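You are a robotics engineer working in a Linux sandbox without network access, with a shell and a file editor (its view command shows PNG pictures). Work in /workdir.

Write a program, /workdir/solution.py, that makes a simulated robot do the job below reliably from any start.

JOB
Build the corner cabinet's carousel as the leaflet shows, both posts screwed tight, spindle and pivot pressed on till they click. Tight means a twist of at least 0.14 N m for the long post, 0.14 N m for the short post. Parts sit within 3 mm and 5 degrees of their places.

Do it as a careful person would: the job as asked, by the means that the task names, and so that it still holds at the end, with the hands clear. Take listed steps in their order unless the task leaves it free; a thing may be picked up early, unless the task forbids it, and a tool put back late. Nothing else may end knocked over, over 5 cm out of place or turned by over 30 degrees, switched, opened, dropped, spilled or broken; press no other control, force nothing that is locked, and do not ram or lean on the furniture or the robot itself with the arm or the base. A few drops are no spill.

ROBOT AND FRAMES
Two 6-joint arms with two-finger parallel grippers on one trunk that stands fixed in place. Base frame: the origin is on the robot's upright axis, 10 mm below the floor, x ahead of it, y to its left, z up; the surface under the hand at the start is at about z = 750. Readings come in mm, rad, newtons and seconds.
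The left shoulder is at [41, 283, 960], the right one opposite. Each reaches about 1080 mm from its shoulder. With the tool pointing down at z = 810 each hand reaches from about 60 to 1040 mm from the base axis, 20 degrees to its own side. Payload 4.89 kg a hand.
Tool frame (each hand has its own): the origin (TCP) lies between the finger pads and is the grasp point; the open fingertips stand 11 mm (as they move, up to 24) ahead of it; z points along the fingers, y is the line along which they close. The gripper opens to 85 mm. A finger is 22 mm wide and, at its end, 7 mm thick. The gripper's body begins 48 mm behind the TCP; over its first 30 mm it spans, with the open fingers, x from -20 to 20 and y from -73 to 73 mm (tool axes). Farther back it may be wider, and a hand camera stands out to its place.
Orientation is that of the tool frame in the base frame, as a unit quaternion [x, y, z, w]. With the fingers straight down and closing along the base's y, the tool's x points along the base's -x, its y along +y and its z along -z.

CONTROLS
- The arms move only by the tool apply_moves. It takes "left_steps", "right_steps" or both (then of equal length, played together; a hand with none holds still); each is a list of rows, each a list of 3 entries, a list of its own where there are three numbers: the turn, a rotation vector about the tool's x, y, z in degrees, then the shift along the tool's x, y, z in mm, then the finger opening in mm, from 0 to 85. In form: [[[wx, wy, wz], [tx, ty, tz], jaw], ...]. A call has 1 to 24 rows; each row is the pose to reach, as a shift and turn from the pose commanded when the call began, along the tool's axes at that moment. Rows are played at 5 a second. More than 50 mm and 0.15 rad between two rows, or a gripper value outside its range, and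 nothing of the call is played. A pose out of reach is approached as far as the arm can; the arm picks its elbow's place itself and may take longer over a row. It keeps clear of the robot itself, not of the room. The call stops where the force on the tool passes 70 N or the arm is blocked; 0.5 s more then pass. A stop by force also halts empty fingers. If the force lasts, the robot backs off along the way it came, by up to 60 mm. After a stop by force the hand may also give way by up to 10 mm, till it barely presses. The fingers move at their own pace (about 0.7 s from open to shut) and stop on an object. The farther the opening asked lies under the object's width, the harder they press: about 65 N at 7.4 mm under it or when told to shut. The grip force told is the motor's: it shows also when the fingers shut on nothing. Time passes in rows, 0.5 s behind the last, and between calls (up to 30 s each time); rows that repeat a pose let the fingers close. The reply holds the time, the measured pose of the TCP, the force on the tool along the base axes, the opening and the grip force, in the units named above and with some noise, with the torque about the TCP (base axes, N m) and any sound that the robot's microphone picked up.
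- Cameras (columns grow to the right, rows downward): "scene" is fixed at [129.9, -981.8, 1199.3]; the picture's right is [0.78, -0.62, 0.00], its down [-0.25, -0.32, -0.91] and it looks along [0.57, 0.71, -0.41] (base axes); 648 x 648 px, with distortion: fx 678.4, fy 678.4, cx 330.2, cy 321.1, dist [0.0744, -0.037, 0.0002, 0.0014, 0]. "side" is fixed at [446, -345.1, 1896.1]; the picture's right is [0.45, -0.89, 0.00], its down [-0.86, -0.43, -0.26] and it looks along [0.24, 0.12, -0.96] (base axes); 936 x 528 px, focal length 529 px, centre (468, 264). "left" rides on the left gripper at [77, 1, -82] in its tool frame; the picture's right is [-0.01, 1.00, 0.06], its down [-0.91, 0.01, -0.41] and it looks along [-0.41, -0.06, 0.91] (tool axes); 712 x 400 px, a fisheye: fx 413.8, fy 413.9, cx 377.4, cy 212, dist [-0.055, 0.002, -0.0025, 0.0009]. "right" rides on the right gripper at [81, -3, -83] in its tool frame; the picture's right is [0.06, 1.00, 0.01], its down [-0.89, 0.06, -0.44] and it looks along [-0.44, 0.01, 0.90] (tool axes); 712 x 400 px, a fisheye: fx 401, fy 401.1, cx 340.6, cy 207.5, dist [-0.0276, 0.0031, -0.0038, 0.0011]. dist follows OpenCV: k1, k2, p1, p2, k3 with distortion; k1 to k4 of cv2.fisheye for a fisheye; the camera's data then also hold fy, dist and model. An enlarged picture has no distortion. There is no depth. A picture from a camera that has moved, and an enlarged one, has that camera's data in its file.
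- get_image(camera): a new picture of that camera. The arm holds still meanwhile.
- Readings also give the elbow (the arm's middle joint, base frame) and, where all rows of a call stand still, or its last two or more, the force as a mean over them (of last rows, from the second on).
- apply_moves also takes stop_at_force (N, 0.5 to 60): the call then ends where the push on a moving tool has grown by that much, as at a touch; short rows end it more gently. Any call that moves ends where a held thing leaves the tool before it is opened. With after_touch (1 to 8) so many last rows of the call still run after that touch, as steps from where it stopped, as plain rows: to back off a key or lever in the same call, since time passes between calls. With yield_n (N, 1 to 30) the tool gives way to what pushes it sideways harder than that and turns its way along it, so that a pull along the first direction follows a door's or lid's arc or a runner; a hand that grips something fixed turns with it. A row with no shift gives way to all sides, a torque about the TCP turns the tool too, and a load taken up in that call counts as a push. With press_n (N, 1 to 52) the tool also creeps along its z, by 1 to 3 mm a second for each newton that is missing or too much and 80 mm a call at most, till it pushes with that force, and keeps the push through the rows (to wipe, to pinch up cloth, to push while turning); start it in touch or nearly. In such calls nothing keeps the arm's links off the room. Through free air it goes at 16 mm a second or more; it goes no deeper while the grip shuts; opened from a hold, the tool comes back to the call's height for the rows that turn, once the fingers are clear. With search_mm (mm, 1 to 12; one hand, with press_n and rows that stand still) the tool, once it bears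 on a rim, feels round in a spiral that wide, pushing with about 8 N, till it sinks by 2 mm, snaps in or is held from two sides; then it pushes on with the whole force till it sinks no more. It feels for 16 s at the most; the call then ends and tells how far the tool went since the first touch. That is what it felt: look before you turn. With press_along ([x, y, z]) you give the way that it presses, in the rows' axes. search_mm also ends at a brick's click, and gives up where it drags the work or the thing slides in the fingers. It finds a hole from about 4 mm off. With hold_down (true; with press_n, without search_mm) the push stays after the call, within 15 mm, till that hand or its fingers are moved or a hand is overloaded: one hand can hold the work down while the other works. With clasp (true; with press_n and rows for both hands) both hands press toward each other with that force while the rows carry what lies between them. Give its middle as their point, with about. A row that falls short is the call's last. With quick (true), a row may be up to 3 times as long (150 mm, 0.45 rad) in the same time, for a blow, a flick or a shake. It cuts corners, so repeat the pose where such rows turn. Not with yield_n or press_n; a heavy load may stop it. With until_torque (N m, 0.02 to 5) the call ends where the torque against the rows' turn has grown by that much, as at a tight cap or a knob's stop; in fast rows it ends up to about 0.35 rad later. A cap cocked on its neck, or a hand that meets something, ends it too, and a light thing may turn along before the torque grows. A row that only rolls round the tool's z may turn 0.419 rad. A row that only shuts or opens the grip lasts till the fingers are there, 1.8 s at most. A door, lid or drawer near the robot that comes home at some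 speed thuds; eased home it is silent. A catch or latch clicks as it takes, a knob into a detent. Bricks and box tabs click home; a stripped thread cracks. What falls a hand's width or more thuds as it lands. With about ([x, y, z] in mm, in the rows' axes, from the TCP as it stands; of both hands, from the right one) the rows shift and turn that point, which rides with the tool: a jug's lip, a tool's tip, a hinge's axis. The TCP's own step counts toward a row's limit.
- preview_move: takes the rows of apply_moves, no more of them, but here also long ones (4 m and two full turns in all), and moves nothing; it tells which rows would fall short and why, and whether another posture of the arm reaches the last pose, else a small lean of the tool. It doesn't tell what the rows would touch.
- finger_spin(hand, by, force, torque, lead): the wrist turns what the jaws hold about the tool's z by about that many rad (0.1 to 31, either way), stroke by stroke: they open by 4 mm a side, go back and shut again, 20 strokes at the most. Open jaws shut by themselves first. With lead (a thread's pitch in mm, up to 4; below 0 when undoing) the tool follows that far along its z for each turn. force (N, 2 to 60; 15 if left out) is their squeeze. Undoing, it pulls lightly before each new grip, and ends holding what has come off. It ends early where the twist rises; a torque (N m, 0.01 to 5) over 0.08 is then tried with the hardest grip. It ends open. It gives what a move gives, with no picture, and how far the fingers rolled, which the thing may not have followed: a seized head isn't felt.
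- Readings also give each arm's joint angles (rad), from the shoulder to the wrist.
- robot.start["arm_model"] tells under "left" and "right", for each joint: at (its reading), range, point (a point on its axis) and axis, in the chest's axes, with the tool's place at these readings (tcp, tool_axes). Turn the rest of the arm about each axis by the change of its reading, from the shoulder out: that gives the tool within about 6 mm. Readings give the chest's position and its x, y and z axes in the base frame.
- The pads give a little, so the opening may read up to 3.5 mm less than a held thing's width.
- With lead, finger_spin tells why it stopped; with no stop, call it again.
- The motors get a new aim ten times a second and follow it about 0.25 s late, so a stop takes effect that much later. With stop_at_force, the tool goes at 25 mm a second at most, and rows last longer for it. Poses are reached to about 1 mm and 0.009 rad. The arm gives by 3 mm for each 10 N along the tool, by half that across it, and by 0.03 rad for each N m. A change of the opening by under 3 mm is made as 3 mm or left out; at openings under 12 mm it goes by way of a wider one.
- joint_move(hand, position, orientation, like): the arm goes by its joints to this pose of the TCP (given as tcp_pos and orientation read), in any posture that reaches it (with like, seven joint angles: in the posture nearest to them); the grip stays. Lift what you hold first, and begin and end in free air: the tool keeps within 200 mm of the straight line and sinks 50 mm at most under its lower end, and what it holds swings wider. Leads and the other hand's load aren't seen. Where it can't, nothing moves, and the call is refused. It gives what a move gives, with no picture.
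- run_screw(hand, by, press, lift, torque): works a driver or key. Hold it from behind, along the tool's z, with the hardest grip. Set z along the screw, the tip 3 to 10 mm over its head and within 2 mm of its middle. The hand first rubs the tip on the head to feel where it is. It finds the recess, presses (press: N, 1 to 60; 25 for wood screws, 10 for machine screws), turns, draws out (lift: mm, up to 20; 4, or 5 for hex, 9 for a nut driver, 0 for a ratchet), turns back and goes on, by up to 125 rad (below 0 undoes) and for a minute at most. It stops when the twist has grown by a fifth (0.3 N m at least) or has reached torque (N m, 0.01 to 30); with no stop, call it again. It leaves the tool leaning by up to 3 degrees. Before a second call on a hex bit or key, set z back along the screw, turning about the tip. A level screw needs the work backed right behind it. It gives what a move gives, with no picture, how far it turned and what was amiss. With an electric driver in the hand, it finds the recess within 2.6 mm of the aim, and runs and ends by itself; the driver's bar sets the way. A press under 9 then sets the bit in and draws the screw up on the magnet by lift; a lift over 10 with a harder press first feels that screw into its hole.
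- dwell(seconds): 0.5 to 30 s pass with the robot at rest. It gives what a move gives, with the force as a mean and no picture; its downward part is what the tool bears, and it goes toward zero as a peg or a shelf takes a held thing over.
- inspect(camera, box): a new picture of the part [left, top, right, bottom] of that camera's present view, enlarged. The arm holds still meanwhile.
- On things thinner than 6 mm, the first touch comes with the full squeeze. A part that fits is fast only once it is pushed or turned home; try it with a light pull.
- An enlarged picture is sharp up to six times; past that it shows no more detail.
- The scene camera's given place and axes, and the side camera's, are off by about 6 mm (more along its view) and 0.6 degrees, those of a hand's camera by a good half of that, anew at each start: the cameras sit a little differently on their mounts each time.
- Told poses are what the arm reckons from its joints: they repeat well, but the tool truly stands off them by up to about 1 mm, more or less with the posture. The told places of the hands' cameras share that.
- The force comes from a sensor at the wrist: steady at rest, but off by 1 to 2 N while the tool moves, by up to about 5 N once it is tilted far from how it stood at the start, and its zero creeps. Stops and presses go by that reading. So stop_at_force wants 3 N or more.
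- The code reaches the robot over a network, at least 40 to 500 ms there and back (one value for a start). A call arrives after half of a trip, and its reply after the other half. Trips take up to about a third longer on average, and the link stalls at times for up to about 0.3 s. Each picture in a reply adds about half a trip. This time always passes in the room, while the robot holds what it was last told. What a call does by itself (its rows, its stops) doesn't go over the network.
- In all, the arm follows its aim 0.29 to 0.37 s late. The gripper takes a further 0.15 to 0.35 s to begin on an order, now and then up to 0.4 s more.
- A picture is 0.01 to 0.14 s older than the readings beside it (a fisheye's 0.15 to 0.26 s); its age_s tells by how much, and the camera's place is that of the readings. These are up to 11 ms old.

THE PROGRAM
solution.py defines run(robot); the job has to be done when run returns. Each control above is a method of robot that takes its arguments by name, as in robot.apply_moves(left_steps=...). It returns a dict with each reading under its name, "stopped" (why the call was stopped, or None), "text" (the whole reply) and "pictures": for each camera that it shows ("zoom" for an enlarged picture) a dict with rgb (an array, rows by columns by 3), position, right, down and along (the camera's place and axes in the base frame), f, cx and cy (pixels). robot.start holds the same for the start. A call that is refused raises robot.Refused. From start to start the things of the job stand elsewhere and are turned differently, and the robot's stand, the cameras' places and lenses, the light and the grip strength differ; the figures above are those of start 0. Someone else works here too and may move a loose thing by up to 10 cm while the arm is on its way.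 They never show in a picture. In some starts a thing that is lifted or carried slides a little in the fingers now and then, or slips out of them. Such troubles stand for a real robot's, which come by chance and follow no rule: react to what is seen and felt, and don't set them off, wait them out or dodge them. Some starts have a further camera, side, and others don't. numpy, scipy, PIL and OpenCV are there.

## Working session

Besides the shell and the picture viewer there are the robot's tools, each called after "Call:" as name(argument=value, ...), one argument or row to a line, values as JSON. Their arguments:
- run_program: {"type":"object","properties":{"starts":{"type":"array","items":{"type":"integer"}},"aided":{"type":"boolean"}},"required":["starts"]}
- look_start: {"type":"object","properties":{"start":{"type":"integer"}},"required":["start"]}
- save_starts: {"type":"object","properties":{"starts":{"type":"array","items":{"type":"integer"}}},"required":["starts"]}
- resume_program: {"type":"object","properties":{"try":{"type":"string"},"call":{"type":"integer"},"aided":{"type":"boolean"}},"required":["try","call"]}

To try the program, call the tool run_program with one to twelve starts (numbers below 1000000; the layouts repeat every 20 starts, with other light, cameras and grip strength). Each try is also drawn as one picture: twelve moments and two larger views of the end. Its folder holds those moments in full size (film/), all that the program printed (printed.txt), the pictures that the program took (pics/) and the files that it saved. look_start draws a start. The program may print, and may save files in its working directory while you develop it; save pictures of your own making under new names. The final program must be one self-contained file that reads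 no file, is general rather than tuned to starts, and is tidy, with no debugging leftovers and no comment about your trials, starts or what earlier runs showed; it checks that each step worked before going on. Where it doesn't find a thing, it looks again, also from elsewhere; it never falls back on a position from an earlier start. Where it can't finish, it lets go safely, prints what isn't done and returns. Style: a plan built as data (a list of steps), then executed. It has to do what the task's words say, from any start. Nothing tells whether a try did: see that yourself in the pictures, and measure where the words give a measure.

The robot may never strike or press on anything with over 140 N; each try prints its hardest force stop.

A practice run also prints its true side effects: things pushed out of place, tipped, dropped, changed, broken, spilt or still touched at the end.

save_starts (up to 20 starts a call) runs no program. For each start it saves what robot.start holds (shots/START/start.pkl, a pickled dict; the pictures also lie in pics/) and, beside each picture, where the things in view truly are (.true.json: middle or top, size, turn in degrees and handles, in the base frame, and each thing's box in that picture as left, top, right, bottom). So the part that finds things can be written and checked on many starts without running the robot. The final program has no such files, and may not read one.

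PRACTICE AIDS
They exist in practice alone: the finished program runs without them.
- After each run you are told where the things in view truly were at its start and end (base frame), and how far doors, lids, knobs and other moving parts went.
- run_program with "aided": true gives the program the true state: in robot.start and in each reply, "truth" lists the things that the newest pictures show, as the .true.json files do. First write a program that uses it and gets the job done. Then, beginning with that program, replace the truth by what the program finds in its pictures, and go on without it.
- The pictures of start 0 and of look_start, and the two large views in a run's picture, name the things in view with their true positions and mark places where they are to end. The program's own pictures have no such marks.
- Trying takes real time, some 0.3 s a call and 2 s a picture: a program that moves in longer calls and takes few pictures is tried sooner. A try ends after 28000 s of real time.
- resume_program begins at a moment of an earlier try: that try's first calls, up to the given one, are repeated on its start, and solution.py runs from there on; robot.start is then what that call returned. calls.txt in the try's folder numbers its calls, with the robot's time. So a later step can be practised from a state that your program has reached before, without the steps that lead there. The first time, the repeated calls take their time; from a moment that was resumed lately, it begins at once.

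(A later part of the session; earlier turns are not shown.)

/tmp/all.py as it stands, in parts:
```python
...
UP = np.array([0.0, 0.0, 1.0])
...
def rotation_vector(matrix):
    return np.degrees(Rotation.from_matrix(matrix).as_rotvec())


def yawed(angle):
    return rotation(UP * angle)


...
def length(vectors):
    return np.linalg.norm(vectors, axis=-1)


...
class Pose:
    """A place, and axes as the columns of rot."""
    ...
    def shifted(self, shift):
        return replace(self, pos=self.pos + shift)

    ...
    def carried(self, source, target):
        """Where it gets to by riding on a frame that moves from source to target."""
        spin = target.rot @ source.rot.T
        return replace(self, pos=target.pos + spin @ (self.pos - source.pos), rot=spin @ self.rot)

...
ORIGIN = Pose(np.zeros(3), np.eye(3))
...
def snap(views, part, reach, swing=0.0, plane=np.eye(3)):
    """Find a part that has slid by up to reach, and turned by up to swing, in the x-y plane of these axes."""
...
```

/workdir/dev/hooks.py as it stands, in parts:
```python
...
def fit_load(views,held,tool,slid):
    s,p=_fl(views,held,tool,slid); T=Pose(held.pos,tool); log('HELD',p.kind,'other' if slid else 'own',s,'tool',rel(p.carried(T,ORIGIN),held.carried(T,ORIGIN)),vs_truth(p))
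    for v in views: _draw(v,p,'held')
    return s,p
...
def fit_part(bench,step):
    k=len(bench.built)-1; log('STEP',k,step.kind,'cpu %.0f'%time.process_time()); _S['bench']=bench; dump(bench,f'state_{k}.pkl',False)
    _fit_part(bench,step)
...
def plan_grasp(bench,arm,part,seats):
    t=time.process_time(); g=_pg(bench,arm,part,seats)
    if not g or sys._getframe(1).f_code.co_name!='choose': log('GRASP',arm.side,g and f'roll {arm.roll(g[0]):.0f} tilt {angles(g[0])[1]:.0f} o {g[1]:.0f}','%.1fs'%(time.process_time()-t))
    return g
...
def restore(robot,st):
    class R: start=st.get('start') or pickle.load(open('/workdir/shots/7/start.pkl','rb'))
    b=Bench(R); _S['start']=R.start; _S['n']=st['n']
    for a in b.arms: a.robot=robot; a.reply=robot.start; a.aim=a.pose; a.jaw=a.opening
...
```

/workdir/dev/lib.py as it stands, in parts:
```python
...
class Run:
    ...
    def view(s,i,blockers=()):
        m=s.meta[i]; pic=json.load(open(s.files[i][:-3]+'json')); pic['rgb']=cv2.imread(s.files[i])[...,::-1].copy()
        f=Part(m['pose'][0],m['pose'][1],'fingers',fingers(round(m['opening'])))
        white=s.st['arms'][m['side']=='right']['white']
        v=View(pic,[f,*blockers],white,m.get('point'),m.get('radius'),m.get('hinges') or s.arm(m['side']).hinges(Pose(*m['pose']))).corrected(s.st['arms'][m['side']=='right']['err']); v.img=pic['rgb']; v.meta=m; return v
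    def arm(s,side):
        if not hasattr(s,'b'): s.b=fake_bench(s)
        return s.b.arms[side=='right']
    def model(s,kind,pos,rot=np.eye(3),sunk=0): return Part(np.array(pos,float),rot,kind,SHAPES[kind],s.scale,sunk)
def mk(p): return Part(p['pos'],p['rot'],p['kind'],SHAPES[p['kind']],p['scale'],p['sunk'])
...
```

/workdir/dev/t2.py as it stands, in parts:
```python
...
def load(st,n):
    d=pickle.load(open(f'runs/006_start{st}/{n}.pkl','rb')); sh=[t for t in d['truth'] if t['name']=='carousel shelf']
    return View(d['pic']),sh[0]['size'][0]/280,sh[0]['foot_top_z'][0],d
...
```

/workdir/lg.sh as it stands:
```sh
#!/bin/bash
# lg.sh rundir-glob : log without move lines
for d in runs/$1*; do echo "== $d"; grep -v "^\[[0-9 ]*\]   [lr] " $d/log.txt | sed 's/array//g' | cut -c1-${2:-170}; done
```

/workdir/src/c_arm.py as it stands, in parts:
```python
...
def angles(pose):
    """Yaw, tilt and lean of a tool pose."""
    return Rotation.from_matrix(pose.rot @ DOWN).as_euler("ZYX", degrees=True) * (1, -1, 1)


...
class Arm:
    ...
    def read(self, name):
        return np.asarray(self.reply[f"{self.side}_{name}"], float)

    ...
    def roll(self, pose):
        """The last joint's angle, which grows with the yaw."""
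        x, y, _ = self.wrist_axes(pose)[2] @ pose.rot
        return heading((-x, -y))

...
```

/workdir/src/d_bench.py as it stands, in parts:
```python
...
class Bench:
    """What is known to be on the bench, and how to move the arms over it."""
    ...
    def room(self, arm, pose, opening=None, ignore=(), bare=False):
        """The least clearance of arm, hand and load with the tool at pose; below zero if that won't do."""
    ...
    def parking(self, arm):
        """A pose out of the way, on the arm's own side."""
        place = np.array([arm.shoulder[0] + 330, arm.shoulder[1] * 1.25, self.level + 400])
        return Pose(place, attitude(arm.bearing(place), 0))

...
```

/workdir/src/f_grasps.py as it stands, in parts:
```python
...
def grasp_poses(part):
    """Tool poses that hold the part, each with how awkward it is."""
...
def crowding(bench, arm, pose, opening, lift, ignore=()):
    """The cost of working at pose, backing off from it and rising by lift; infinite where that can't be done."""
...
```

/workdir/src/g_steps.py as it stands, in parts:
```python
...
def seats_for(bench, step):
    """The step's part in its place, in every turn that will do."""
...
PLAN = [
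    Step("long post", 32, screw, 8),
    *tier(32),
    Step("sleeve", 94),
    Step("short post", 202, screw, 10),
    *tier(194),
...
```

```bash
cd /workdir && ./lg.sh 013_start2 150 | sed -n '/STEP 0/,$p' | grep -v "PIN \(divider\|bearing\|lock\)"
```

```text
[65 148] STEP 0 long post cpu 63
[69 177] PIN long post [0.8  0.68] [697.2 345.9 742.6] d [ 1.  -0.3  0.1] r [-0. -0.  0.] 
[69 177] GRASP left roll -5 tilt -0 o 35 0.0s
[72 182] PIN long post [0.79] [697.3 346.1 742.2] d [ 0.1  0.3 -0.4] r [-0. -0.  0.] 
[79 196] PIN base [0.98 0.92] [582.4 -81.4 737.1] d [ 1.8 -1.  -0.7] r [-0. -0. -0.] err [ 1.4  0.6 -0.5] yaw 0.3 tilt 0
[80 196] HELD long post own 0.63 tool d [-0.5  0.   0.2] r [ 0.2 -0.1  0. ] 
[119 278] PIN long post [0.78 0.75] [582.9 -81.2 769.4] d [0.6 0.3 1. ] r [-0. -0.  0.] 
[119 278] STEP 1 bearing cpu 65
[123 286] GRASP left roll -4 tilt 40 o 62 0.4s
[133 304] PIN long post [0.72 0.68] [582.9 -81.2 769.4] d [-0.1 -0.1  0.1] r [-0.  0. -0.] 
[134 304] HELD bearing own 0.96 tool d [-0.1  0.6  0.3] r [ 0.1  0.2 -0.1] err [ 0.4  0.  -0.2] yaw 0.0 tilt 0
[144 331] STEP 2 shelf cpu 69
[148 336] PIN long post [0.79 0.64] [582.8 -81.3 769.8] d [-0.1 -0.   0.3] r [-0.  0. -0.] 
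[152 343] PIN shelf [0.82 0.82] [473.6 192.  737.9] d [ 0.   0.1 -0.1] r [-0. -0. -0.] err [0.6 1.  0.5] yaw 0.9 tilt 0
[152 343] GRASP left roll 59 tilt 40 o 59 0.2s
[155 354] PIN shelf [0.79] [473.4 191.8 738.1] d [-0.1 -0.3  0.2] r [-0.  -0.  -0.1] err [0.4 0.8 0.7] yaw 0.8 tilt 0
[160 366] HELD shelf own 0.86 tool d [ 0.6  0.4 -0.3] r [ 0.1  0.  -0.6] err [0.5 0.1 0.8] yaw -0.1 tilt 0
[170 393] PIN shelf [0.82 0.8 ] [582.4 -81.3 778.6] d [-0.4  0.  -0.9] r [-0.   0.   0.2] err [0.4 0.7 0.2] yaw 0.5 tilt 0
[170 393] STEP 3 divider cpu 90
[174 411] GRASP left roll 37 tilt -0 o 15 0.0s
[184 432] PIN shelf [0.76 0.79] [582.8 -81.2 778.5] d [ 0.4  0.1 -0.1] r [ 0. -0. -0.] err [0.8 0.8 0.1] yaw 0.5 tilt 0
[185 432] HELD divider own 0.85 tool d [-0.  -1.1  0.1] r [ 0.7 -0.1  0.2] err [ 0.2 -0.   0.3] yaw -0.6 tilt 0
[194 457] STEP 4 divider cpu 101
[198 464] GRASP left roll 39 tilt -0 o 15 0.1s
[209 489] PIN shelf [0.79 0.69] [582.8 -81.9 778.5] d [-0.  -0.7  0. ] r [0. 0. 0.] err [0.8 0.1 0.1] yaw 0.6 tilt 0
[210 489] HELD divider own 0.65 tool d [-0.  -1.2  0. ] r [ 1.2  0.  -0.1] err [ 0.2  0.2 -0.1] yaw -0.4 tilt 0
[219 513] STEP 5 divider cpu 111
[225 532] GRASP right roll 7 tilt -0 o 15 0.0s
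[235 553] PIN shelf [0.79 0.77] [581.4 -80.4 779.1] d [-1.3  1.4  0.5] r [ 0.  -0.   0.2] err [-0.6  1.6  0.6] yaw 0.7 tilt 0
[236 553] HELD divider own 0.87 tool d [-0.1  0.6  0.2] r [ 0.2 -0.  -0.5] err [-0.4  1.6 -0.8] yaw 0.4 tilt 0
[245 578] STEP 6 divider cpu 122
[249 587] GRASP right roll 5 tilt -0 o 15 0.0s
[259 606] PIN shelf [0.83 0.76] [581.3 -81.2 779.2] d [-0.1 -0.7  0.1] r [ 0.  0. -0.] err [-0.7  0.8  0.7] yaw 0.7 tilt 0
[260 606] HELD divider own 0.67 tool d [-0.1  0.2  0.1] r [ 0.1  0.  -0.5] err [-0.5 -0.5  0.2] yaw 0.1 tilt 0
[269 631] STEP 7 lock ring cpu 132
[274 646] GRASP left roll 28 tilt 40 o 72 0.2s
[284 666] PIN long post [0.66 0.68] [582.6 -81.3 769.6] d [ 0.9 -0.1 -0.7] r [-0.  0.  0.] 
[285 666] HELD lock ring own 0.92 tool d [-0.   0.7  0.4] r [ 0.2  0.3 -0.2] err [0.5 0.7 0.2] yaw 0.0 tilt 0
[295 690] STEP 8 sleeve cpu 134
[299 697] PIN sleeve [0.93 0.92] [627.4 311.2 742.1] d [0.4 0.2 0.3] r [-0.  0. -0.] err [ 0.4  0.2 -0.1] yaw 0.0 tilt 0
[299 697] GRASP left roll -3 tilt -0 o 44 0.0s
[302 702] PIN sleeve [0.87] [627.1 311.4 741.9] d [-0.3  0.2 -0.1] r [-0.  0.  0.] err [ 0.1  0.4 -0.2] yaw 0.0 tilt 0
[309 716] PIN long post [0.88 0.93] [582.7 -80.9 771.1] d [0.1 0.4 1.5] r [ 0.  0. -0.] 
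[310 716] HELD sleeve own 0.75 tool d [-0.6  0.7  0.2] r [ 0.2 -0.3 -0. ] err [ 0.6  0.4 -0.2] yaw 0.0 tilt 0
[319 738] PIN sleeve [0.96 0.97] [582.4 -80.8 829.9] d [-0.3  0.1 -1.7] r [-0.  0.  0.] err [0.4 0.2 0.8] yaw 0.0 tilt 0
[319 738] STEP 9 short post cpu 137
[324 751] PIN short post [0.85 0.91] [ 925.3 -390.4  743.4] d [-0.4 -0.5  0.8] r [ 0.  0. -0.] 
[324 751] GRASP right roll -5 tilt -0 o 35 0.0s
[327 756] PIN short post [0.85] [ 925.3 -390.2  743.4] d [-0.   0.2  0. ] r [-0.  0.  0.] 
[334 771] PIN long post [0.81 0.79] [581.5 -80.8 770.5] d [-1.2  0.1 -0.6] r [ 0.  0. -0.] 
[335 771] HELD short post own 0.85 tool d [-0.2  0.  -0.3] r [0.3 0.1 0. ] 
[375 854] PIN short post [0.88 0.88] [581.3 -80.6 936.9] d [-0.2  0.2  0.3] r [-0.  0. -0.] 
[375 854] STEP 10 bearing cpu 139
[379 862] GRASP right roll 2 tilt 40 o 62 0.2s
[389 881] PIN short post [0.85 0.81] [581.3 -80.7 936.7] d [ 0.  -0.1 -0.2] r [-0. -0.  0.] 
[390 881] HELD bearing own 0.92 tool d [-0.1 -0.3  0.2] r [ 0.2  0.2 -0.1] err [-0.5  0.9  0.7] yaw 0.0 tilt 0
[399 903] STEP 11 shelf cpu 141
[403 910] PIN short post [0.9  0.83] [581.2 -80.7 936.9] d [-0.1 -0.   0.2] r [-0.  0.  0.] 
[407 917] PIN shelf [0.79 0.82] [ 591.6 -354.8  737.6] d [-0.1  0.3 -0.4] r [-0.  0. -0.] err [-0.4  1.2  0.1] yaw -0.0 tilt 0
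[407 917] GRASP right roll -12 tilt 40 o 59 0.0s
[410 928] PIN shelf [0.81] [ 592.  -355.1  737.9] d [ 0.3 -0.3  0.3] r [-0.  0. -0.] err [-0.   0.9  0.5] yaw -0.1 tilt 0
[415 942] HELD shelf own 0.77 tool d [ 0.1  0.5 -0.5] r [-0.2  0.2 -0.2] err [-0.2  1.3  0.1] yaw 0.4 tilt 1
[424 962] PIN shelf [0.81 0.85] [580.7 -81.1 937.1] d [-0.5 -0.4 -1.7] r [-0.  -0.   0.1] err [-1.3  0.9  0.7] yaw 0.4 tilt 0
[424 962] STEP 12 divider cpu 165
[429 989] GRASP left roll 41 tilt -0 o 15 0.0s
[439 1012] PIN shelf [0.77 0.67] [582.5 -80.9 936.5] d [ 1.8  0.2 -0.7] r [-0.  0. -0.] err [ 0.5  1.1 -0. ] yaw 0.3 tilt 0
[440 1012] HELD divider own 0.85 tool d [-0.  -0.   0.1] r [ 0.7 -0.   0.2] err [ 0.8 -0.9 -0.8] yaw 0.1 tilt 0
[449 1038] STEP 13 divider cpu 177
[453 1047] GRASP left roll 43 tilt -0 o 15 0.0s
[463 1068] PIN shelf [0.87 0.84] [582.7 -81.6 936.5] d [ 0.2 -0.7  0.1] r [-0.  -0.   0.3] err [0.7 0.4 0.1] yaw 0.6 tilt 0
[464 1068] HELD divider own 0.79 tool d [-0.1 -0.9 -0. ] r [ 0.6  0.  -0. ] err [0.4 0.2 0.1] yaw 0.3 tilt 0
[473 1096] STEP 14 divider cpu 191
[478 1111] GRASP right roll 2 tilt -0 o 15 0.0s
[488 1132] PIN shelf [0.78 0.75] [580.8 -80.4 937.3] d [-1.9  1.2  0.8] r [-0.   0.   0.5] err [-1.2  1.6  0.9] yaw 0.2 tilt 0
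[489 1132] HELD divider own 0.88 tool d [-0.4 -0.  -0. ] r [ 0.  -0.  -0.5] err [-0.6  0.5  1.3] yaw 0.3 tilt 0
[498 1158] STEP 15 divider cpu 203
[502 1168] GRASP right roll -0 tilt -0 o 15 0.0s
[512 1191] PIN shelf [0.81 0.68] [580.8 -80.8 937.2] d [ 0.  -0.4 -0.2] r [-0. -0. -0.] err [-1.2  1.2  0.7] yaw 0.2 tilt 0
[513 1191] HELD divider own 0.66 tool d [-0.2  0.1 -0.1] r [ 0.  -0.  -0.3] err [-0.9  0.7  0.5] yaw 0.5 tilt 0
[522 1217] STEP 16 lock ring cpu 215
[526 1226] GRASP right roll -2 tilt -0 o 72 0.1s
[536 1248] PIN short post [0.95 0.98] [581.4 -80.3 937.1] d [0.1 0.2 0.2] r [-0. -0.  0.] 
[537 1248] HELD lock ring own 0.86 tool d [-0.6  0.4 -0.4] r [-0. -0.  0.] err [-0.3  0.5  0.8] yaw 0.0 tilt 0
[546 1267] STEP 17 spindle cpu 218
[550 1276] PIN spindle [0.91 0.84] [ 849.1 -406.3  744.4] d [-0.4  0.3  1.3] r [-0.  0. -0.] 
[550 1276] GRASP right roll -3 tilt -0 o 33 0.0s
[553 1281] PIN spindle [0.87] [ 849.1 -406.2  744.4] d [-0.   0.1  0. ] r [-0.  0.  0.] 
[561 1297] PIN short post [0.9  0.87] [581.3 -80.4 936.4] d [-0.1 -0.1 -0.7] r [0. 0. 0.] 
[562 1297] HELD spindle own 0.75 tool d [-0.4  0.6 -0.2] r [-0.3 -0.   0. ] 
[574 1329] TROUBLE the spindle doesn't click
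[574 1329] STEP 17 spindle cpu 220
[578 1334] STOCK spindle [] next 0.36 22s []
[582 1363] STOCK spindle [] next 0.38 22s []
[586 1392] STOCK spindle [] next 0.36 36s []
[591 1433] STOCK spindle [] next 0.36 13s []
[596 1457] STOCK spindle [0.46] next 0.32 16s [(([ 412., -385.,  749.]), 'LYING')]
[600 1481] PIN spindle [0.32 0.26] [ 398.4 -364.5  749.4] d [-9.2 -4.9  0.3] r [-0.  -0.   2.6] 
[600 1481] PIN spindle [0.29 0.2 ] [ 409.  -418.7  746.2] d [-7.4 -9.  -2.9] r [-0.  -0.  -1.2] 
[600 1481] TROUBLE the spindle is not where it was
[602 1486] TROUBLE the right camera can't get a view
[602 1486] STEP 17 spindle cpu 333
[606 1492] PIN spindle [0.25 0.28] [ 396.5 -355.7  752.1] d [-11.1   3.9   3. ] r [-0.  -0.   2.3] 
[606 1492] PIN spindle [0.29 0.29] [ 412.  -420.7  750.3] d [ -4.5 -11.1   1.2] r [-0.  -0.   3.5] 
[606 1492] TROUBLE the spindle is not where it was
[608 1497] TROUBLE the right camera can't get a view
[608 1497] STEP 17 spindle cpu 335
[612 1504] PIN spindle [0.29 0.28] [ 397.3 -355.3  750.1] d [-10.2   4.3   1. ] r [-0.  -0.   2.1] 
[612 1504] PIN spindle [0.36 0.23] [ 413.6 -418.5  747.8] d [-2.9 -8.8 -1.3] r [-0.  -0.   3.5] 
[612 1504] TROUBLE the spindle is not where it was
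[614 1509] TROUBLE the right camera can't get a view
[614 1509] STEP 17 spindle cpu 337
[618 1515] PIN spindle [0.25 0.32] [ 396.3 -355.5  746.7] d [-11.2   4.2  -2.4] r [0.  0.  2.8] 
[618 1515] PIN spindle [0.27 0.31] [ 413.4 -420.2  745.7] d [ -3.1 -10.6  -3.5] r [0.  0.  3.5] 
[618 1515] TROUBLE the spindle is not where it was
[620 1520] TROUBLE the right camera can't get a view
```

```bash
cd /workdir && sed -n '/STEP 2/,$p' runs/013_start7/log.txt | cut -c1-330 | head -40
```

```text
[149 364] STEP 2 shelf cpu 75
[150 369]   r 10  [ 454.92 -174.1  1041.87] [105.6   0.1   0.3] F [ 0.2 -0.3  0.1] T [ 0.04  0.01 -0.01] o 60.0 0.0  
[152 372]   r 8  [ 437.07 -233.03 1018.92] [75.4 36.   0.2] F [ 1.5  0.4 -2.2] T [0.14 0.17 0.12] o 60.0 0.0  
[153 372] PIN long post [0.82 0.69] [ 462.1 -169.3  768.4] d [-0.1  0.3 -0.3] r [-0.  0.  0.] 
[154 376]   r 11  [ 395.22 -590.49 1019.47] [36.4 -0.1  0.2] F [0.4 0.3 0.1] T [-0.03  0.08 -0.01] o 60.0 0.1  
[156 381]   r 13  [ 433.7  -502.8  1018.47] [-53.6  -0.   -0.1] F [-0.1 -0.4 -0.2] T [ 0.05 -0.04 -0.01] o 60.0 0.1  
[157 381] PIN shelf [0.83 0.8 ] [ 457.9 -565.8  736.8] d [-0.   0.1  0.1] r [ 0.  0. -0.] err [-0.1  0.2 -0.3] yaw 0.0 tilt 0
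[157 381] GRASP right roll -69 tilt 40 o 59 0.3s
[158 390]   r 2  [ 433.8  -502.9  1018.47] [-53.6  -0.   -0.1] F [ 0.2 -0.4 -0.1] T [ 0.05  0.03 -0.01] o 60.0 0.1  
[159 393]   r 9  [ 458.93 -534.81  799.85] [-91.2  40.2   0.4] F [-0.6  0.2  1.3] T [ 0.07 -0.05  0.14] o 60.0 0.0  
[160 393] PIN shelf [0.79] [ 457.5 -565.8  736.8] d [-0.3 -0.  -0. ] r [-0.  0.  0.] err [-0.5  0.2 -0.3] yaw 0.0 tilt 0
[161 396]   r 8 {'stop_at_force': 6} [ 457.51 -560.71  769.65] [-90.6  39.8  -0.4] F [-0.7  0.7  1.5] T [ 0.04 -0.07  0.13] o 60.0 0.1  
[162 399]   r 2  [ 457.61 -560.61  769.95] [-90.8  39.8  -0.3] F [-0.6  0.2  1.4] T [0.08 0.03 0.13] o 47.3 67.5  
[163 400]   r 3  [ 457.91 -560.91  789.45] [-90.8  39.8  -0.2] F [-0.4  0.5 -0.2] T [ 0.04 -0.02  0.09] o 47.3 66.7  
[164 406]   r 23  [ 457.76 -166.15 1018.05] [-30.7  40.   -0.2] F [ 0.4 -0.4 -2.7] T [-0.03 -0.02  0.05] o 46.8 65.8  
[165 406] HELD shelf own 0.41 tool d [-0.1 -0.9  0.7] r [ 0.4 -0.1 -0.1] err [ 0.4 -0.4  4.4] yaw 0.0 tilt 0
[166 412]   l 23  [ 255.49   13.89 1093.09] [-44.9  55.2   0.2] F [-0.1  1.6 -1.9] T [-0.28 -0.15 -0.08] o 33.6 0.0  
[168 415]   l 6  [ 198.83  -69.88 1041.63] [-25.1  65.4   0.5] F [ 0.6  1.3 -2.3] T [-0.22 -0.2  -0.12] o 33.6 0.1  ["left hand out of reach, approached as far as the arm can: row 4 (row 4: the arm would meet the robot's body; short by 19.0 mm and 0.07 rad)"]
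[168 415] TROUBLE the left arm was stopped: out of reach
[168 415] STEP 2 shelf cpu 86
[169 421]   r 24  [ 466.62 -171.43 1017.69] [149.1  40.2  -0.1] F [ 0.2  0.6 -1.4] T [-0.03  0.02  0.08] o 46.8 65.7  
[170 422]   r 1  [ 466.92 -171.53 1017.69] [149.   40.   -0.1] F [ 0.1  0.3 -1.5] T [0.   0.01 0.05] o 46.8 66.1  
[171 422] HELD shelf own 0.49 tool d [ 0.4 -0.3  0.6] r [ 0.2  0.  -0.1] err [0.3 0.1 3.8] yaw -0.2 tilt 0
[172 425]   l 7  [ 298.2   -91.13 1213.95] [-30.   24.7  -0.1] F [ 0.3  0.5 -0.5] T [-0.09  0.02 -0.01] o 33.6 0.0  
[174 428]   l 6  [ 257.09   14.59 1092.1 ] [-44.6  55.2  -0.4] F [ 0.1  1.3 -1.6] T [-0.24 -0.11 -0.07] o 33.6 0.0  
[175 428] TROUBLE no clear way for the left arm
[175 428] STEP 2 shelf cpu 86
[176 435]   r 24  [ 457.06 -167.15 1018.75] [-30.6  39.9  -0.3] F [ 0.5  0.  -3.2] T [-0.1  -0.04  0.  ] o 46.8 66.0  
[177 436]   r 1  [ 457.16 -167.25 1018.35] [-30.7  39.8  -0.2] F [ 0.4  0.  -3. ] T [-0.1  -0.03  0.01] o 46.8 66.3  
[178 436] HELD shelf own 0.41 tool d [ 0.1 -0.8  0.4] r [ 0.3 -0.1 -0.2] err [-0.5 -0.2  4.7] yaw 0.2 tilt 0
[179 438]   l 2  [ 256.69   13.89 1091.7 ] [-44.5  55.1  -0.5] F [ 0.1  1.5 -2.1] T [-0.31 -0.14 -0.08] o 33.6 0.0  
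[181 441]   l 6  [ 200.33  -69.06 1041.72] [-24.8  64.7   0.5] F [ 0.4  1.4 -2.4] T [-0.24 -0.23 -0.11] o 33.6 0.0  ["left hand out of reach, approached as far as the arm can: row 4 (row 4: the arm would meet the robot's body; short by 21.0 mm and 0.07 rad)"]
[181 441] TROUBLE the left arm was stopped: out of reach
[181 441] STEP 2 shelf cpu 87
[182 446]   r 24  [ 467.03 -171.33 1017.99] [149.3  39.6  -0.2] F [ 0.3  0.5 -1.2] T [-0.06  0.01  0.06] o 46.8 66.3  
[183 448]   r 1  [ 466.62 -171.73 1018.09] [149.2  39.7  -0.3] F [-0.1  0.8 -1.3] T [-0.09 -0.01  0.05] o 46.8 66.3  
[184 448] HELD shelf own 0.47 tool d [ 0.1 -0.7  0.3] r [ 0.1 -0.   0. ] err [0.3 0.2 4.5] yaw -0.1 tilt 0
[185 451]   l 7  [ 296.1   -91.53 1215.54] [-30.3  25.1  -0. ] F [-0.3  0.6 -1.1] T [-0.12 -0.08 -0.01] o 33.6 0.1  
[187 454]   l 6  [ 255.89   13.79 1092.59] [-44.8  55.4  -0.1] F [-0.1  1.7 -1.8] T [-0.28 -0.15 -0.08] o 33.6 0.0  
[188 454] TROUBLE no clear way for the left arm
```

```bash
cd /workdir && awk -F'[][ ]' '($2>=563 && $2<=574)||($2>=105&&$2<=115)||($2>=336&&$2<=341)||($2>=361&&$2<=371)' runs/013_start2/log.txt | cut -c1-260; tail -4 runs/013_start7/log.txt | cut -c1-200
```

```text
[105 259]   l 17  [582.29 -81.33 927.33] [133.    0.5  -0.2] F [ 0.1 -0.1 -0.6] T [0.02 0.01 0.02] o 33.2 0.0  
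[106 260]   l 2  [582.29 -81.43 927.43] [133.    0.5  -0.2] F [ 0.6  0.3 -0.4] T [0.   0.03 0.03] o 24.4 62.7  
[107 261]   l 1  [582.39 -81.43 927.43] [133.    0.6  -0.2] F [-0.2  0.7  3.3] T [0.03 0.05 0.02] o 24.4 62.7  
[108 264]   l 24 {'until_torque': 0.1} [582.59 -81.43 927.03] [37.5  0.5 -0.1] F [ 0.1 -1.2  0.1] T [ 0.17  0.01 -0.11] o 24.4 62.8  the torque grew by the amount asked; th 
[109 265]   l 3  [582.69 -81.53 926.93] [38.1  0.5 -0.1] F [-2.8  1.9 21.3] T [ 0.28  0.28 -0.08] o 24.4 62.9  
[110 266]   l 2  [582.69 -81.53 926.93] [34.6  0.4 -0.1] F [-3.3  2.  21.9] T [0.25 0.26 0.16] o 24.4 63.0  
[111 268]   l 2  [582.69 -81.53 926.93] [30.4  0.5 -0.1] F [-2.4  2.7 21.7] T [0.17 0.37 0.18] o 24.4 62.5  
[112 269]   l 2  [582.69 -81.53 926.93] [27.1  0.5 -0.1] F [-3.2  2.4 21.5] T [0.19 0.26 0.52] o 24.4 63.4  
[113 270]   l 3  [582.69 -81.43 926.93] [26.5  0.6 -0.2] F [ 0.4 -0.3 -0.5] T [0.05 0.03 0.23] o 24.4 62.6  
[114 272]   l 2  [582.79 -81.43 926.93] [26.   0.6 -0.2] F [ 0.4 -0.4 -0.5] T [0.06 0.05 0.02] o 33.2 0.1  
[115 273]   l 3  [582.29 -81.13 967.13] [26.   0.6 -0.2] F [ 0.  -0.4 -0.8] T [0.07 0.   0.01] o 33.2 0.1  
[336 774]   r 2  [ 581.23  -81.84 1031.47] [75.   0.1  0.3] F [ 0.1 -0.6  0. ] T [0.08 0.02 0.01] o 24.0 63.4  
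[337 778]   r 15 {'stop_at_force': 8} [ 581.23  -80.74 1016.17] [75.   0.1  0.2] F [ 0.6 -0.5  0.8] T [0.03 0.07 0.03] o 24.0 63.0  the force on the tool changed by as muc 
[338 778]   r 1  [ 581.23  -80.74 1016.17] [75.   0.1  0.2] F [ 0.5 -0.5  3.1] T [-0.01  0.09  0.03] o 24.0 63.1  
[339 782]   r 16  [ 581.43  -80.84 1015.67] [-44.8  -0.1   0.1] F [-1.5  0.5  3.2] T [0.03 0.16 0.04] o 24.0 62.9  
[340 784]   r 1  [ 581.33  -80.84 1015.67] [-44.8  -0.1   0.2] F [ 0.4 -0.1  0.5] T [0.05 0.12 0.01] o 24.0 63.1  
[341 785]   r 2  [ 582.33  -81.34 1015.67] [-44.8  -0.1   0.2] F [ 1.  -0.6  0. ] T [0.08 0.13 0.03] o 34.0 0.2  
[361 836]   r 2  [ 581.43  -80.74 1012.17] [-173.2    0.1    0.1] F [ 0.6 -0.6  0.3] T [0.05 0.07 0.01] o 24.4 62.9  
[362 837]   r 1  [ 581.43  -80.64 1012.17] [-173.2    0.1    0.1] F [ 0.5 -0.6  4.7] T [0.01 0.15 0.01] o 24.4 62.2  
[363 839]   r 24 {'until_torque': 0.1} [ 581.43  -80.74 1011.77] [88.7  0.1  0. ] F [ 0.7 -0.2  0.2] T [ 0.12 -0.03 -0.11] o 24.4 62.5  the torque grew by the amount asked; th 
[364 841]   r 3  [ 581.73  -80.44 1011.67] [90.   0.1  0. ] F [-2.1 -2.5 23.1] T [ 0.07  0.27 -0.08] o 24.4 62.6  
[365 842]   r 2  [ 581.63  -80.44 1011.67] [86.5  0.1  0. ] F [-2.7 -3.  23.6] T [0.09 0.23 0.13] o 24.4 63.3  
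[366 843]   r 2  [ 581.63  -80.44 1011.67] [82.8  0.1  0. ] F [-2.6 -2.7 23.5] T [0.05 0.27 0.16] o 24.4 62.5  
[367 844]   r 2  [ 581.63  -80.44 1011.57] [78.6  0.1  0. ] F [-2.4 -2.5 23.7] T [-0.01  0.29  0.18] o 24.4 62.9  
[368 845]   r 2  [ 581.63  -80.24 1011.37] [75.6  0.2 -0.2] F [-1.9 -2.8 23.5] T [0.05 0.33 0.65] o 24.4 62.6  
[369 847]   r 3  [ 581.53  -80.24 1011.47] [75.2  0.2 -0.2] F [ 0.9 -1.   0.3] T [0.14 0.06 0.46] o 24.4 62.4  
[370 848]   r 2  [ 581.33  -80.54 1011.47] [74.2  0.2 -0.2] F [ 0.7 -0.5 -0.2] T [0.04 0.07 0.01] o 33.2 0.0  
[371 850]   r 3  [ 581.13  -80.94 1051.57] [74.2  0.2 -0.2] F [-0.9 -1.1 -0.5] T [ 0.13 -0.11  0.02] o 33.2 0.0  
[563 1300]   r 2  [ 580.63  -80.74 1065.77] [15.5 -0.2 -0.3] F [ 1.1 -0.2  0.3] T [-0.01  0.15  0.01] o 22.4 62.3  
[564 1303]   r 15 {'stop_at_force': 8} [ 581.53  -80.54 1046.97] [15.5 -0.1 -0.2] F [ 0.1 -0.8  4.2] T [0.05 0.06 0.  ] o 22.4 62.5  
[565 1305]   r 2  [ 581.43  -80.64 1047.07] [15.5 -0.2 -0.3] F [ 0.4 -0.5 -0.3] T [0.03 0.04 0.  ] o 30.8 0.1  
[566 1307]   r 3  [ 581.73  -80.34 1084.77] [15.5 -0.2 -0.3] F [ 0.3 -0.4 -0.2] T [0.02 0.04 0.02] o 30.8 0.1  
[567 1308]   r 2  [ 581.23  -80.24 1107.87] [20.6  0.1  0.2] F [ 0.7 -0.2 -0.1] T [-0.01  0.07 -0.01] o 30.8 0.1  
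[568 1310]   r 2  [ 581.23  -80.14 1107.77] [20.6  0.1  0.2] F [ 1.3 -0.1 -0.4] T [-0.03  0.16 -0.01] o 0.0 50.7  
[569 1314]   r 18 {'stop_at_force': 6} [ 581.33  -80.24 1078.77] [20.6  0.1  0.2] F [ 0.7 -0.7  1.8] T [0.03 0.1  0.01] o 0.0 50.8  the force on the tool changed by as muc 
[570 1316]   r 8 {'stop_at_force': 22} [ 581.13  -80.14 1077.66] [20.5  0.4 -0.2] F [-0.5 -0.8  2.2] T [0.05 0.09 0.02] o 0.0 53.1  the force on the tool changed by as muc ['heard: snap']
[571 1319]   r 12 {'stop_at_force': 40} [ 581.33  -79.94 1077.67] [20.5  0.2  0.1] F [ 0.2 -1.4  4. ] T [0.02 0.14 0.02] o 0.0 53.0  the force on the tool changed by as muc 
[572 1323]   r 17 {'stop_at_force': 58} [ 581.43  -79.74 1077.66] [20.8  0.2 -0.2] F [ 0.2 -0.2  3.2] T [0.04 0.19 0.  ] o 0.0 53.2  the force on the tool changed by as muc 
[573 1327]   r 18 {'stop_at_force': 60} [ 581.44  -80.04 1077.66] [20.7  0.8 -0. ] F [-1.4  0.1  4.9] T [-0.06  0.13 -0.02] o 0.0 52.6  the force on the tool changed by as muc 
[574 1329]   r 4  [ 582.43  -80.54 1106.17] [20.9  0.3  0.1] F [ 0.8 -0.9  0.2] T [0.09 0.11 0.  ] o 40.0 0.0  
[574 1329] TROUBLE the spindle doesn't click
[574 1329] STEP 17 spindle cpu 220
[196 475]   r 9 {'stop_at_force': 6} [ 458.01 -560.61  780.85] [-90.9  39.8  -0. ] F [-0.8  0.   0.4] T [ 0.07 -0.04  0.12] o 46.8 66.3  the force on the tool changed by as muc 
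[197 476]   r 2  [ 458.11 -560.72  780.95] [-90.6  39.6  -0.6] F [-1.   0.1  1.1] T [ 0.07 -0.08  0.15] o 56.4 0.1  
[198 478]   r 3  [ 458.23 -535.11  811.64] [-90.5  39.8  -0.5] F [-0.7  0.1  1. ] T [ 0.08 -0.09  0.13] o 56.4 0.1  
[199 481]   r 10  [ 390.26 -523.9  1136.67] [-40.3  -0.1  -0.1] F [ 0.2 -0.2  0.1] T [ 0.02  0.05 -0.02] o 56.4 0.0  
```

View /workdir/runs/013_start2/film.png

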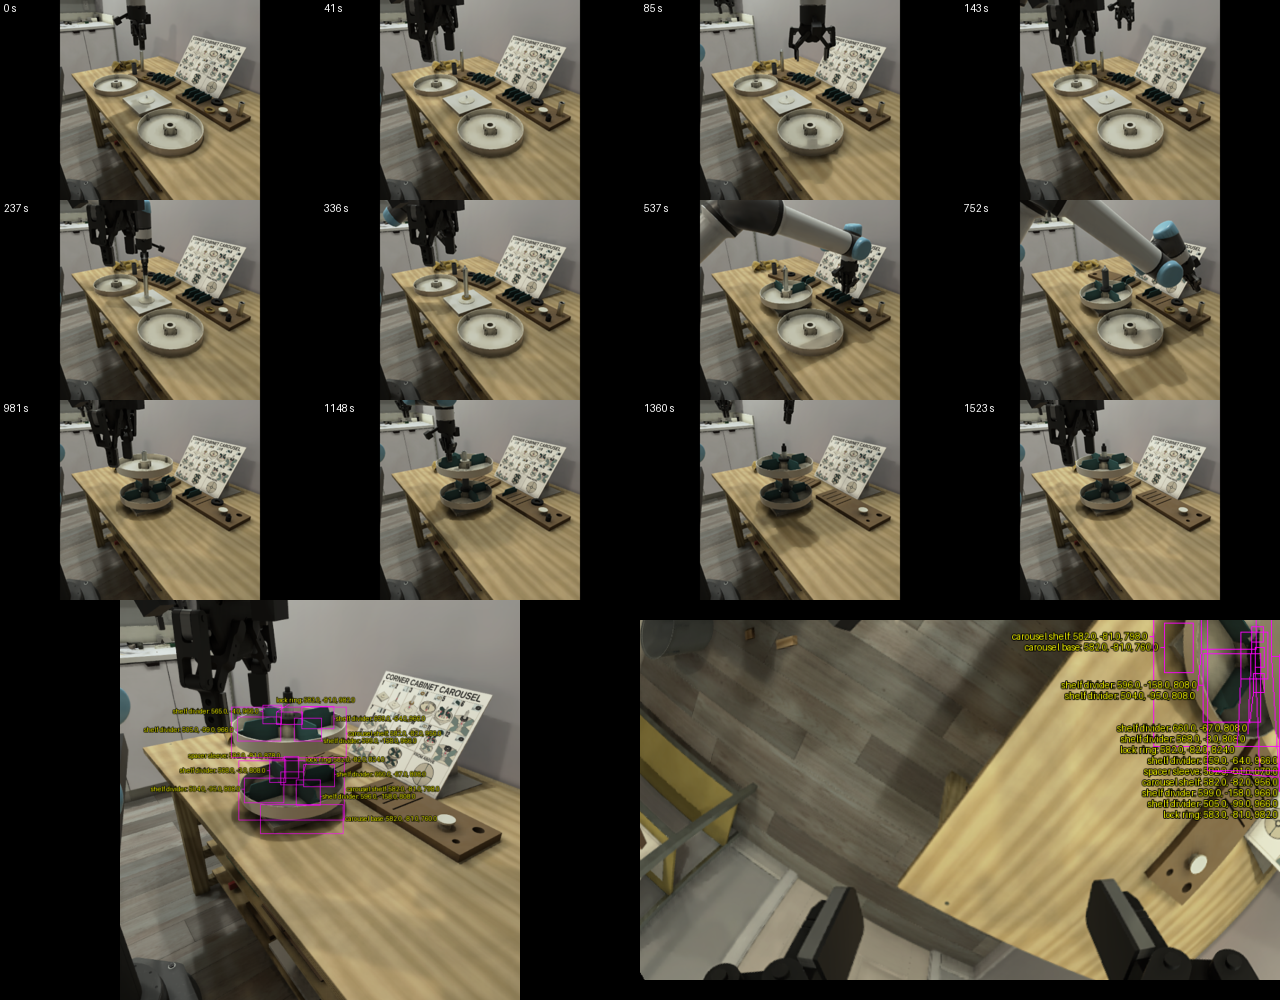

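```bash
cd /workdir
cat > dev/t12.py <<'E'
exec(open('/workdir/dev/lib.py').read())
r=Run('013_start7'); idx={m['n']:i for i,m in enumerate(r.meta)}
a=r.arm('left'); print(a.shoulder,a.hand,a.wrist,a.offset,a.upper,a.fore)
for n in (165,171,178,184):
    v=r.view(idx[n]); T=Pose(*v.meta['pose']); t=min([t for t in v.meta['truth'] if t['name']=='carousel shelf'],key=lambda t:length(t['centre']-T.pos)); print(t)
    held=r.model('shelf',np.array(t['centre'])-UP*(20-4.3),yawed(t['yaw']))
    t0=time.time(); s,p=fit_load([v],held,T.rot,True); print(s,p.pos-held.pos,rotation_vector(p.rot@held.rot.T)@T.rot,time.time()-t0)
E
python3 dev/t12.py
```

```text
[ 60.14 420.09 960.  ] 242.00771 100.04845999999996 -133.56968 424.9806423961449 391.9939134794825
{'name': 'carousel shelf', 'centre': [462.0, -169.0, 1000.0], 'size': [278.0, 278.0, 40.0], 'yaw': -76.0, 'tilt': 0, 'foot_top_z': [980.0, 1020.0]}
0.8823529411764706 [ 0.52 -0.5  -4.23] [ 0.04 -0.19 -0.02] 0.7984495162963867
{'name': 'carousel shelf', 'centre': [462.0, -169.0, 1000.0], 'size': [278.0, 278.0, 40.0], 'yaw': 104.0, 'tilt': 0, 'foot_top_z': [979.0, 1020.0]}
0.8390243902439024 [ 0.29  0.11 -4.47] [ 0.13 -0.14  0.16] 0.7971527576446533
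{'name': 'carousel shelf', 'centre': [462.0, -170.0, 1000.0], 'size': [278.0, 278.0, 40.0], 'yaw': -76.0, 'tilt': 0, 'foot_top_z': [980.0, 1021.0]}
0.8676470588235294 [-0.52 -0.23 -3.79] [-0.05  0.1  -0.17] 0.8055171966552734
{'name': 'carousel shelf', 'centre': [462.0, -169.0, 1000.0], 'size': [278.0, 278.0, 40.0], 'yaw': 104.0, 'tilt': 0, 'foot_top_z': [979.0, 1021.0]}
0.8497536945812808 [ 0.47  0.18 -4.06] [ 0.23  0.36 -0.03] 0.802649736404419
```

```bash
cd /workdir && cat >> dev/lib.py <<'E'
def bench_at(name,k):
    st=pickle.load(open(f'/workdir/runs/{name}/state_{k}.pkl','rb'))
    class R: start=st['start']
    b=Bench(R); b.level,b.scale,b.forward=st['level'],st['scale'],st['forward']
    for k in('fixtures','loose','built'): setattr(b,k,[mk(p) for p in st[k]])
    for a in b.arms: a.aim=b.parking(a)
    return b
E
cat > dev/t13.py <<'E'
exec(open('/workdir/dev/lib.py').read())
b=bench_at('013_start7',2); arm=b.arms[1]; part=[p for p in b.loose if p.kind=='shelf'][1]; seats=seats_for(b,PLAN[2])
for c,p in grasp_poses(part): print('pick',angles(p).round(),round(arm.roll(p)),crowding(b,arm,p,59,25,[part]))
g=plan_grasp(b,arm,part,seats); load=part.carried(g[0],ORIGIN); b.loose.remove(part)
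for s in seats:
    p=ORIGIN.carried(load,s); print(angles(p).round(),round(arm.roll(p)),[round(b.room(arm,p.shifted(UP*h),56,bare=True),1) for h in (0,10,60,110,160,210)])
E
python3 dev/t13.py
```

```text
Traceback (most recent call last):
  File "/workdir/dev/t13.py", line 2, in <module>
    b=bench_at('013_start7',2); arm=b.arms[1]; part=[p for p in b.loose if p.kind=='shelf'][1]; seats=seats_for(b,PLAN[2])
  File "<string>", line 63, in bench_at
  File "/tmp/all.py", line 788, in __init__
    self.arms = [Arm(robot, "left"), Arm(robot, "right")]
                 ~~~^^^^^^^^^^^^^^^
  File "/tmp/all.py", line 628, in __init__
    first = View(self.lens)
  File "/tmp/all.py", line 351, in __init__
    self.rgb = cv2.GaussianBlur(np.asarray(picture["rgb"], np.float32), (0, 0), 0.9)
               ~~~~~~~~~~~~~~~~^^^^^^^^^^^^^^^^^^^^^^^^^^^^^^^^^^^^^^^^^^^^^^^^^^^^^
cv2.error: OpenCV(4.12.0) /io/opencv/modules/core/src/matrix.cpp:1097: error: (-215:Assertion failed) dims <= 2 && step[0] > 0 in function 'locateROI'
```

```bash
cd /workdir && python3 - <<'E'
def sub(f,a,b,n=1):
    s=open(f).read(); assert a in s,(f,a); open(f,'w').write(s.replace(a,b,n))
fix="\n    for v in R.start['pictures'].values(): v['rgb']=np.zeros(v['rgb'].shape[:2]+(3,),np.uint8)"
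sub('dev/lib.py',"    class R: start=st['start']","    class R: start=st['start']"+fix)
sub('dev/hooks.py',"shots/7/start.pkl','rb'))\n    b=Bench(R);","shots/7/start.pkl','rb'))"+fix+"\n    b=Bench(R)\n    for v in R.start['pictures'].values(): v['rgb']=v['rgb'][...,:0]\n    pass;")
E
python3 dev/t13.py
```

```text
Traceback (most recent call last):
  File "/workdir/dev/t13.py", line 2, in <module>
    b=bench_at('013_start7',2); arm=b.arms[1]; part=[p for p in b.loose if p.kind=='shelf'][1]; seats=seats_for(b,PLAN[2])
                                                    ~~~~~~~~~~~~~~~~~~~~~~~~~~~~~~~~~~~~~~~^^^
IndexError: list index out of range
```

```bash
cd /workdir && sed -i "s/; dump(bench,f'state_{k}.pkl',False)/\n    if not os.path.exists(f'state_{k}.pkl'): dump(bench,f'state_{k}.pkl',False)/" dev/hooks.py && sed -i "s/bench_at('013_start7',2)/bench_at('013_start7',1)/" dev/t13.py && python3 dev/t13.py
```

```text
pick [89. 40.  0.] 149 0.0
pick [179.  40.   0.] -158 0.0
pick [-91.  40.   0.] -69 0.0
pick [-1. 40.  0.] 52 inf
[-121.   40.   -0.] -154 [np.float64(3.6), np.float64(3.6), np.float64(8.3), np.float64(15.6), np.float64(20.0), 40.0]
[-31.  40.  -0.] -58 [np.float64(3.6), np.float64(3.6), np.float64(8.3), np.float64(15.6), np.float64(20.0), 40.0]
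[59. 40.  0.] 57 [np.float64(3.6), np.float64(3.6), np.float64(8.3), np.float64(15.6), np.float64(20.0), 40.0]
[149.  40.   0.] 152 [np.float64(3.6), np.float64(3.6), np.float64(8.3), np.float64(15.6), np.float64(20.0), 40.0]
```

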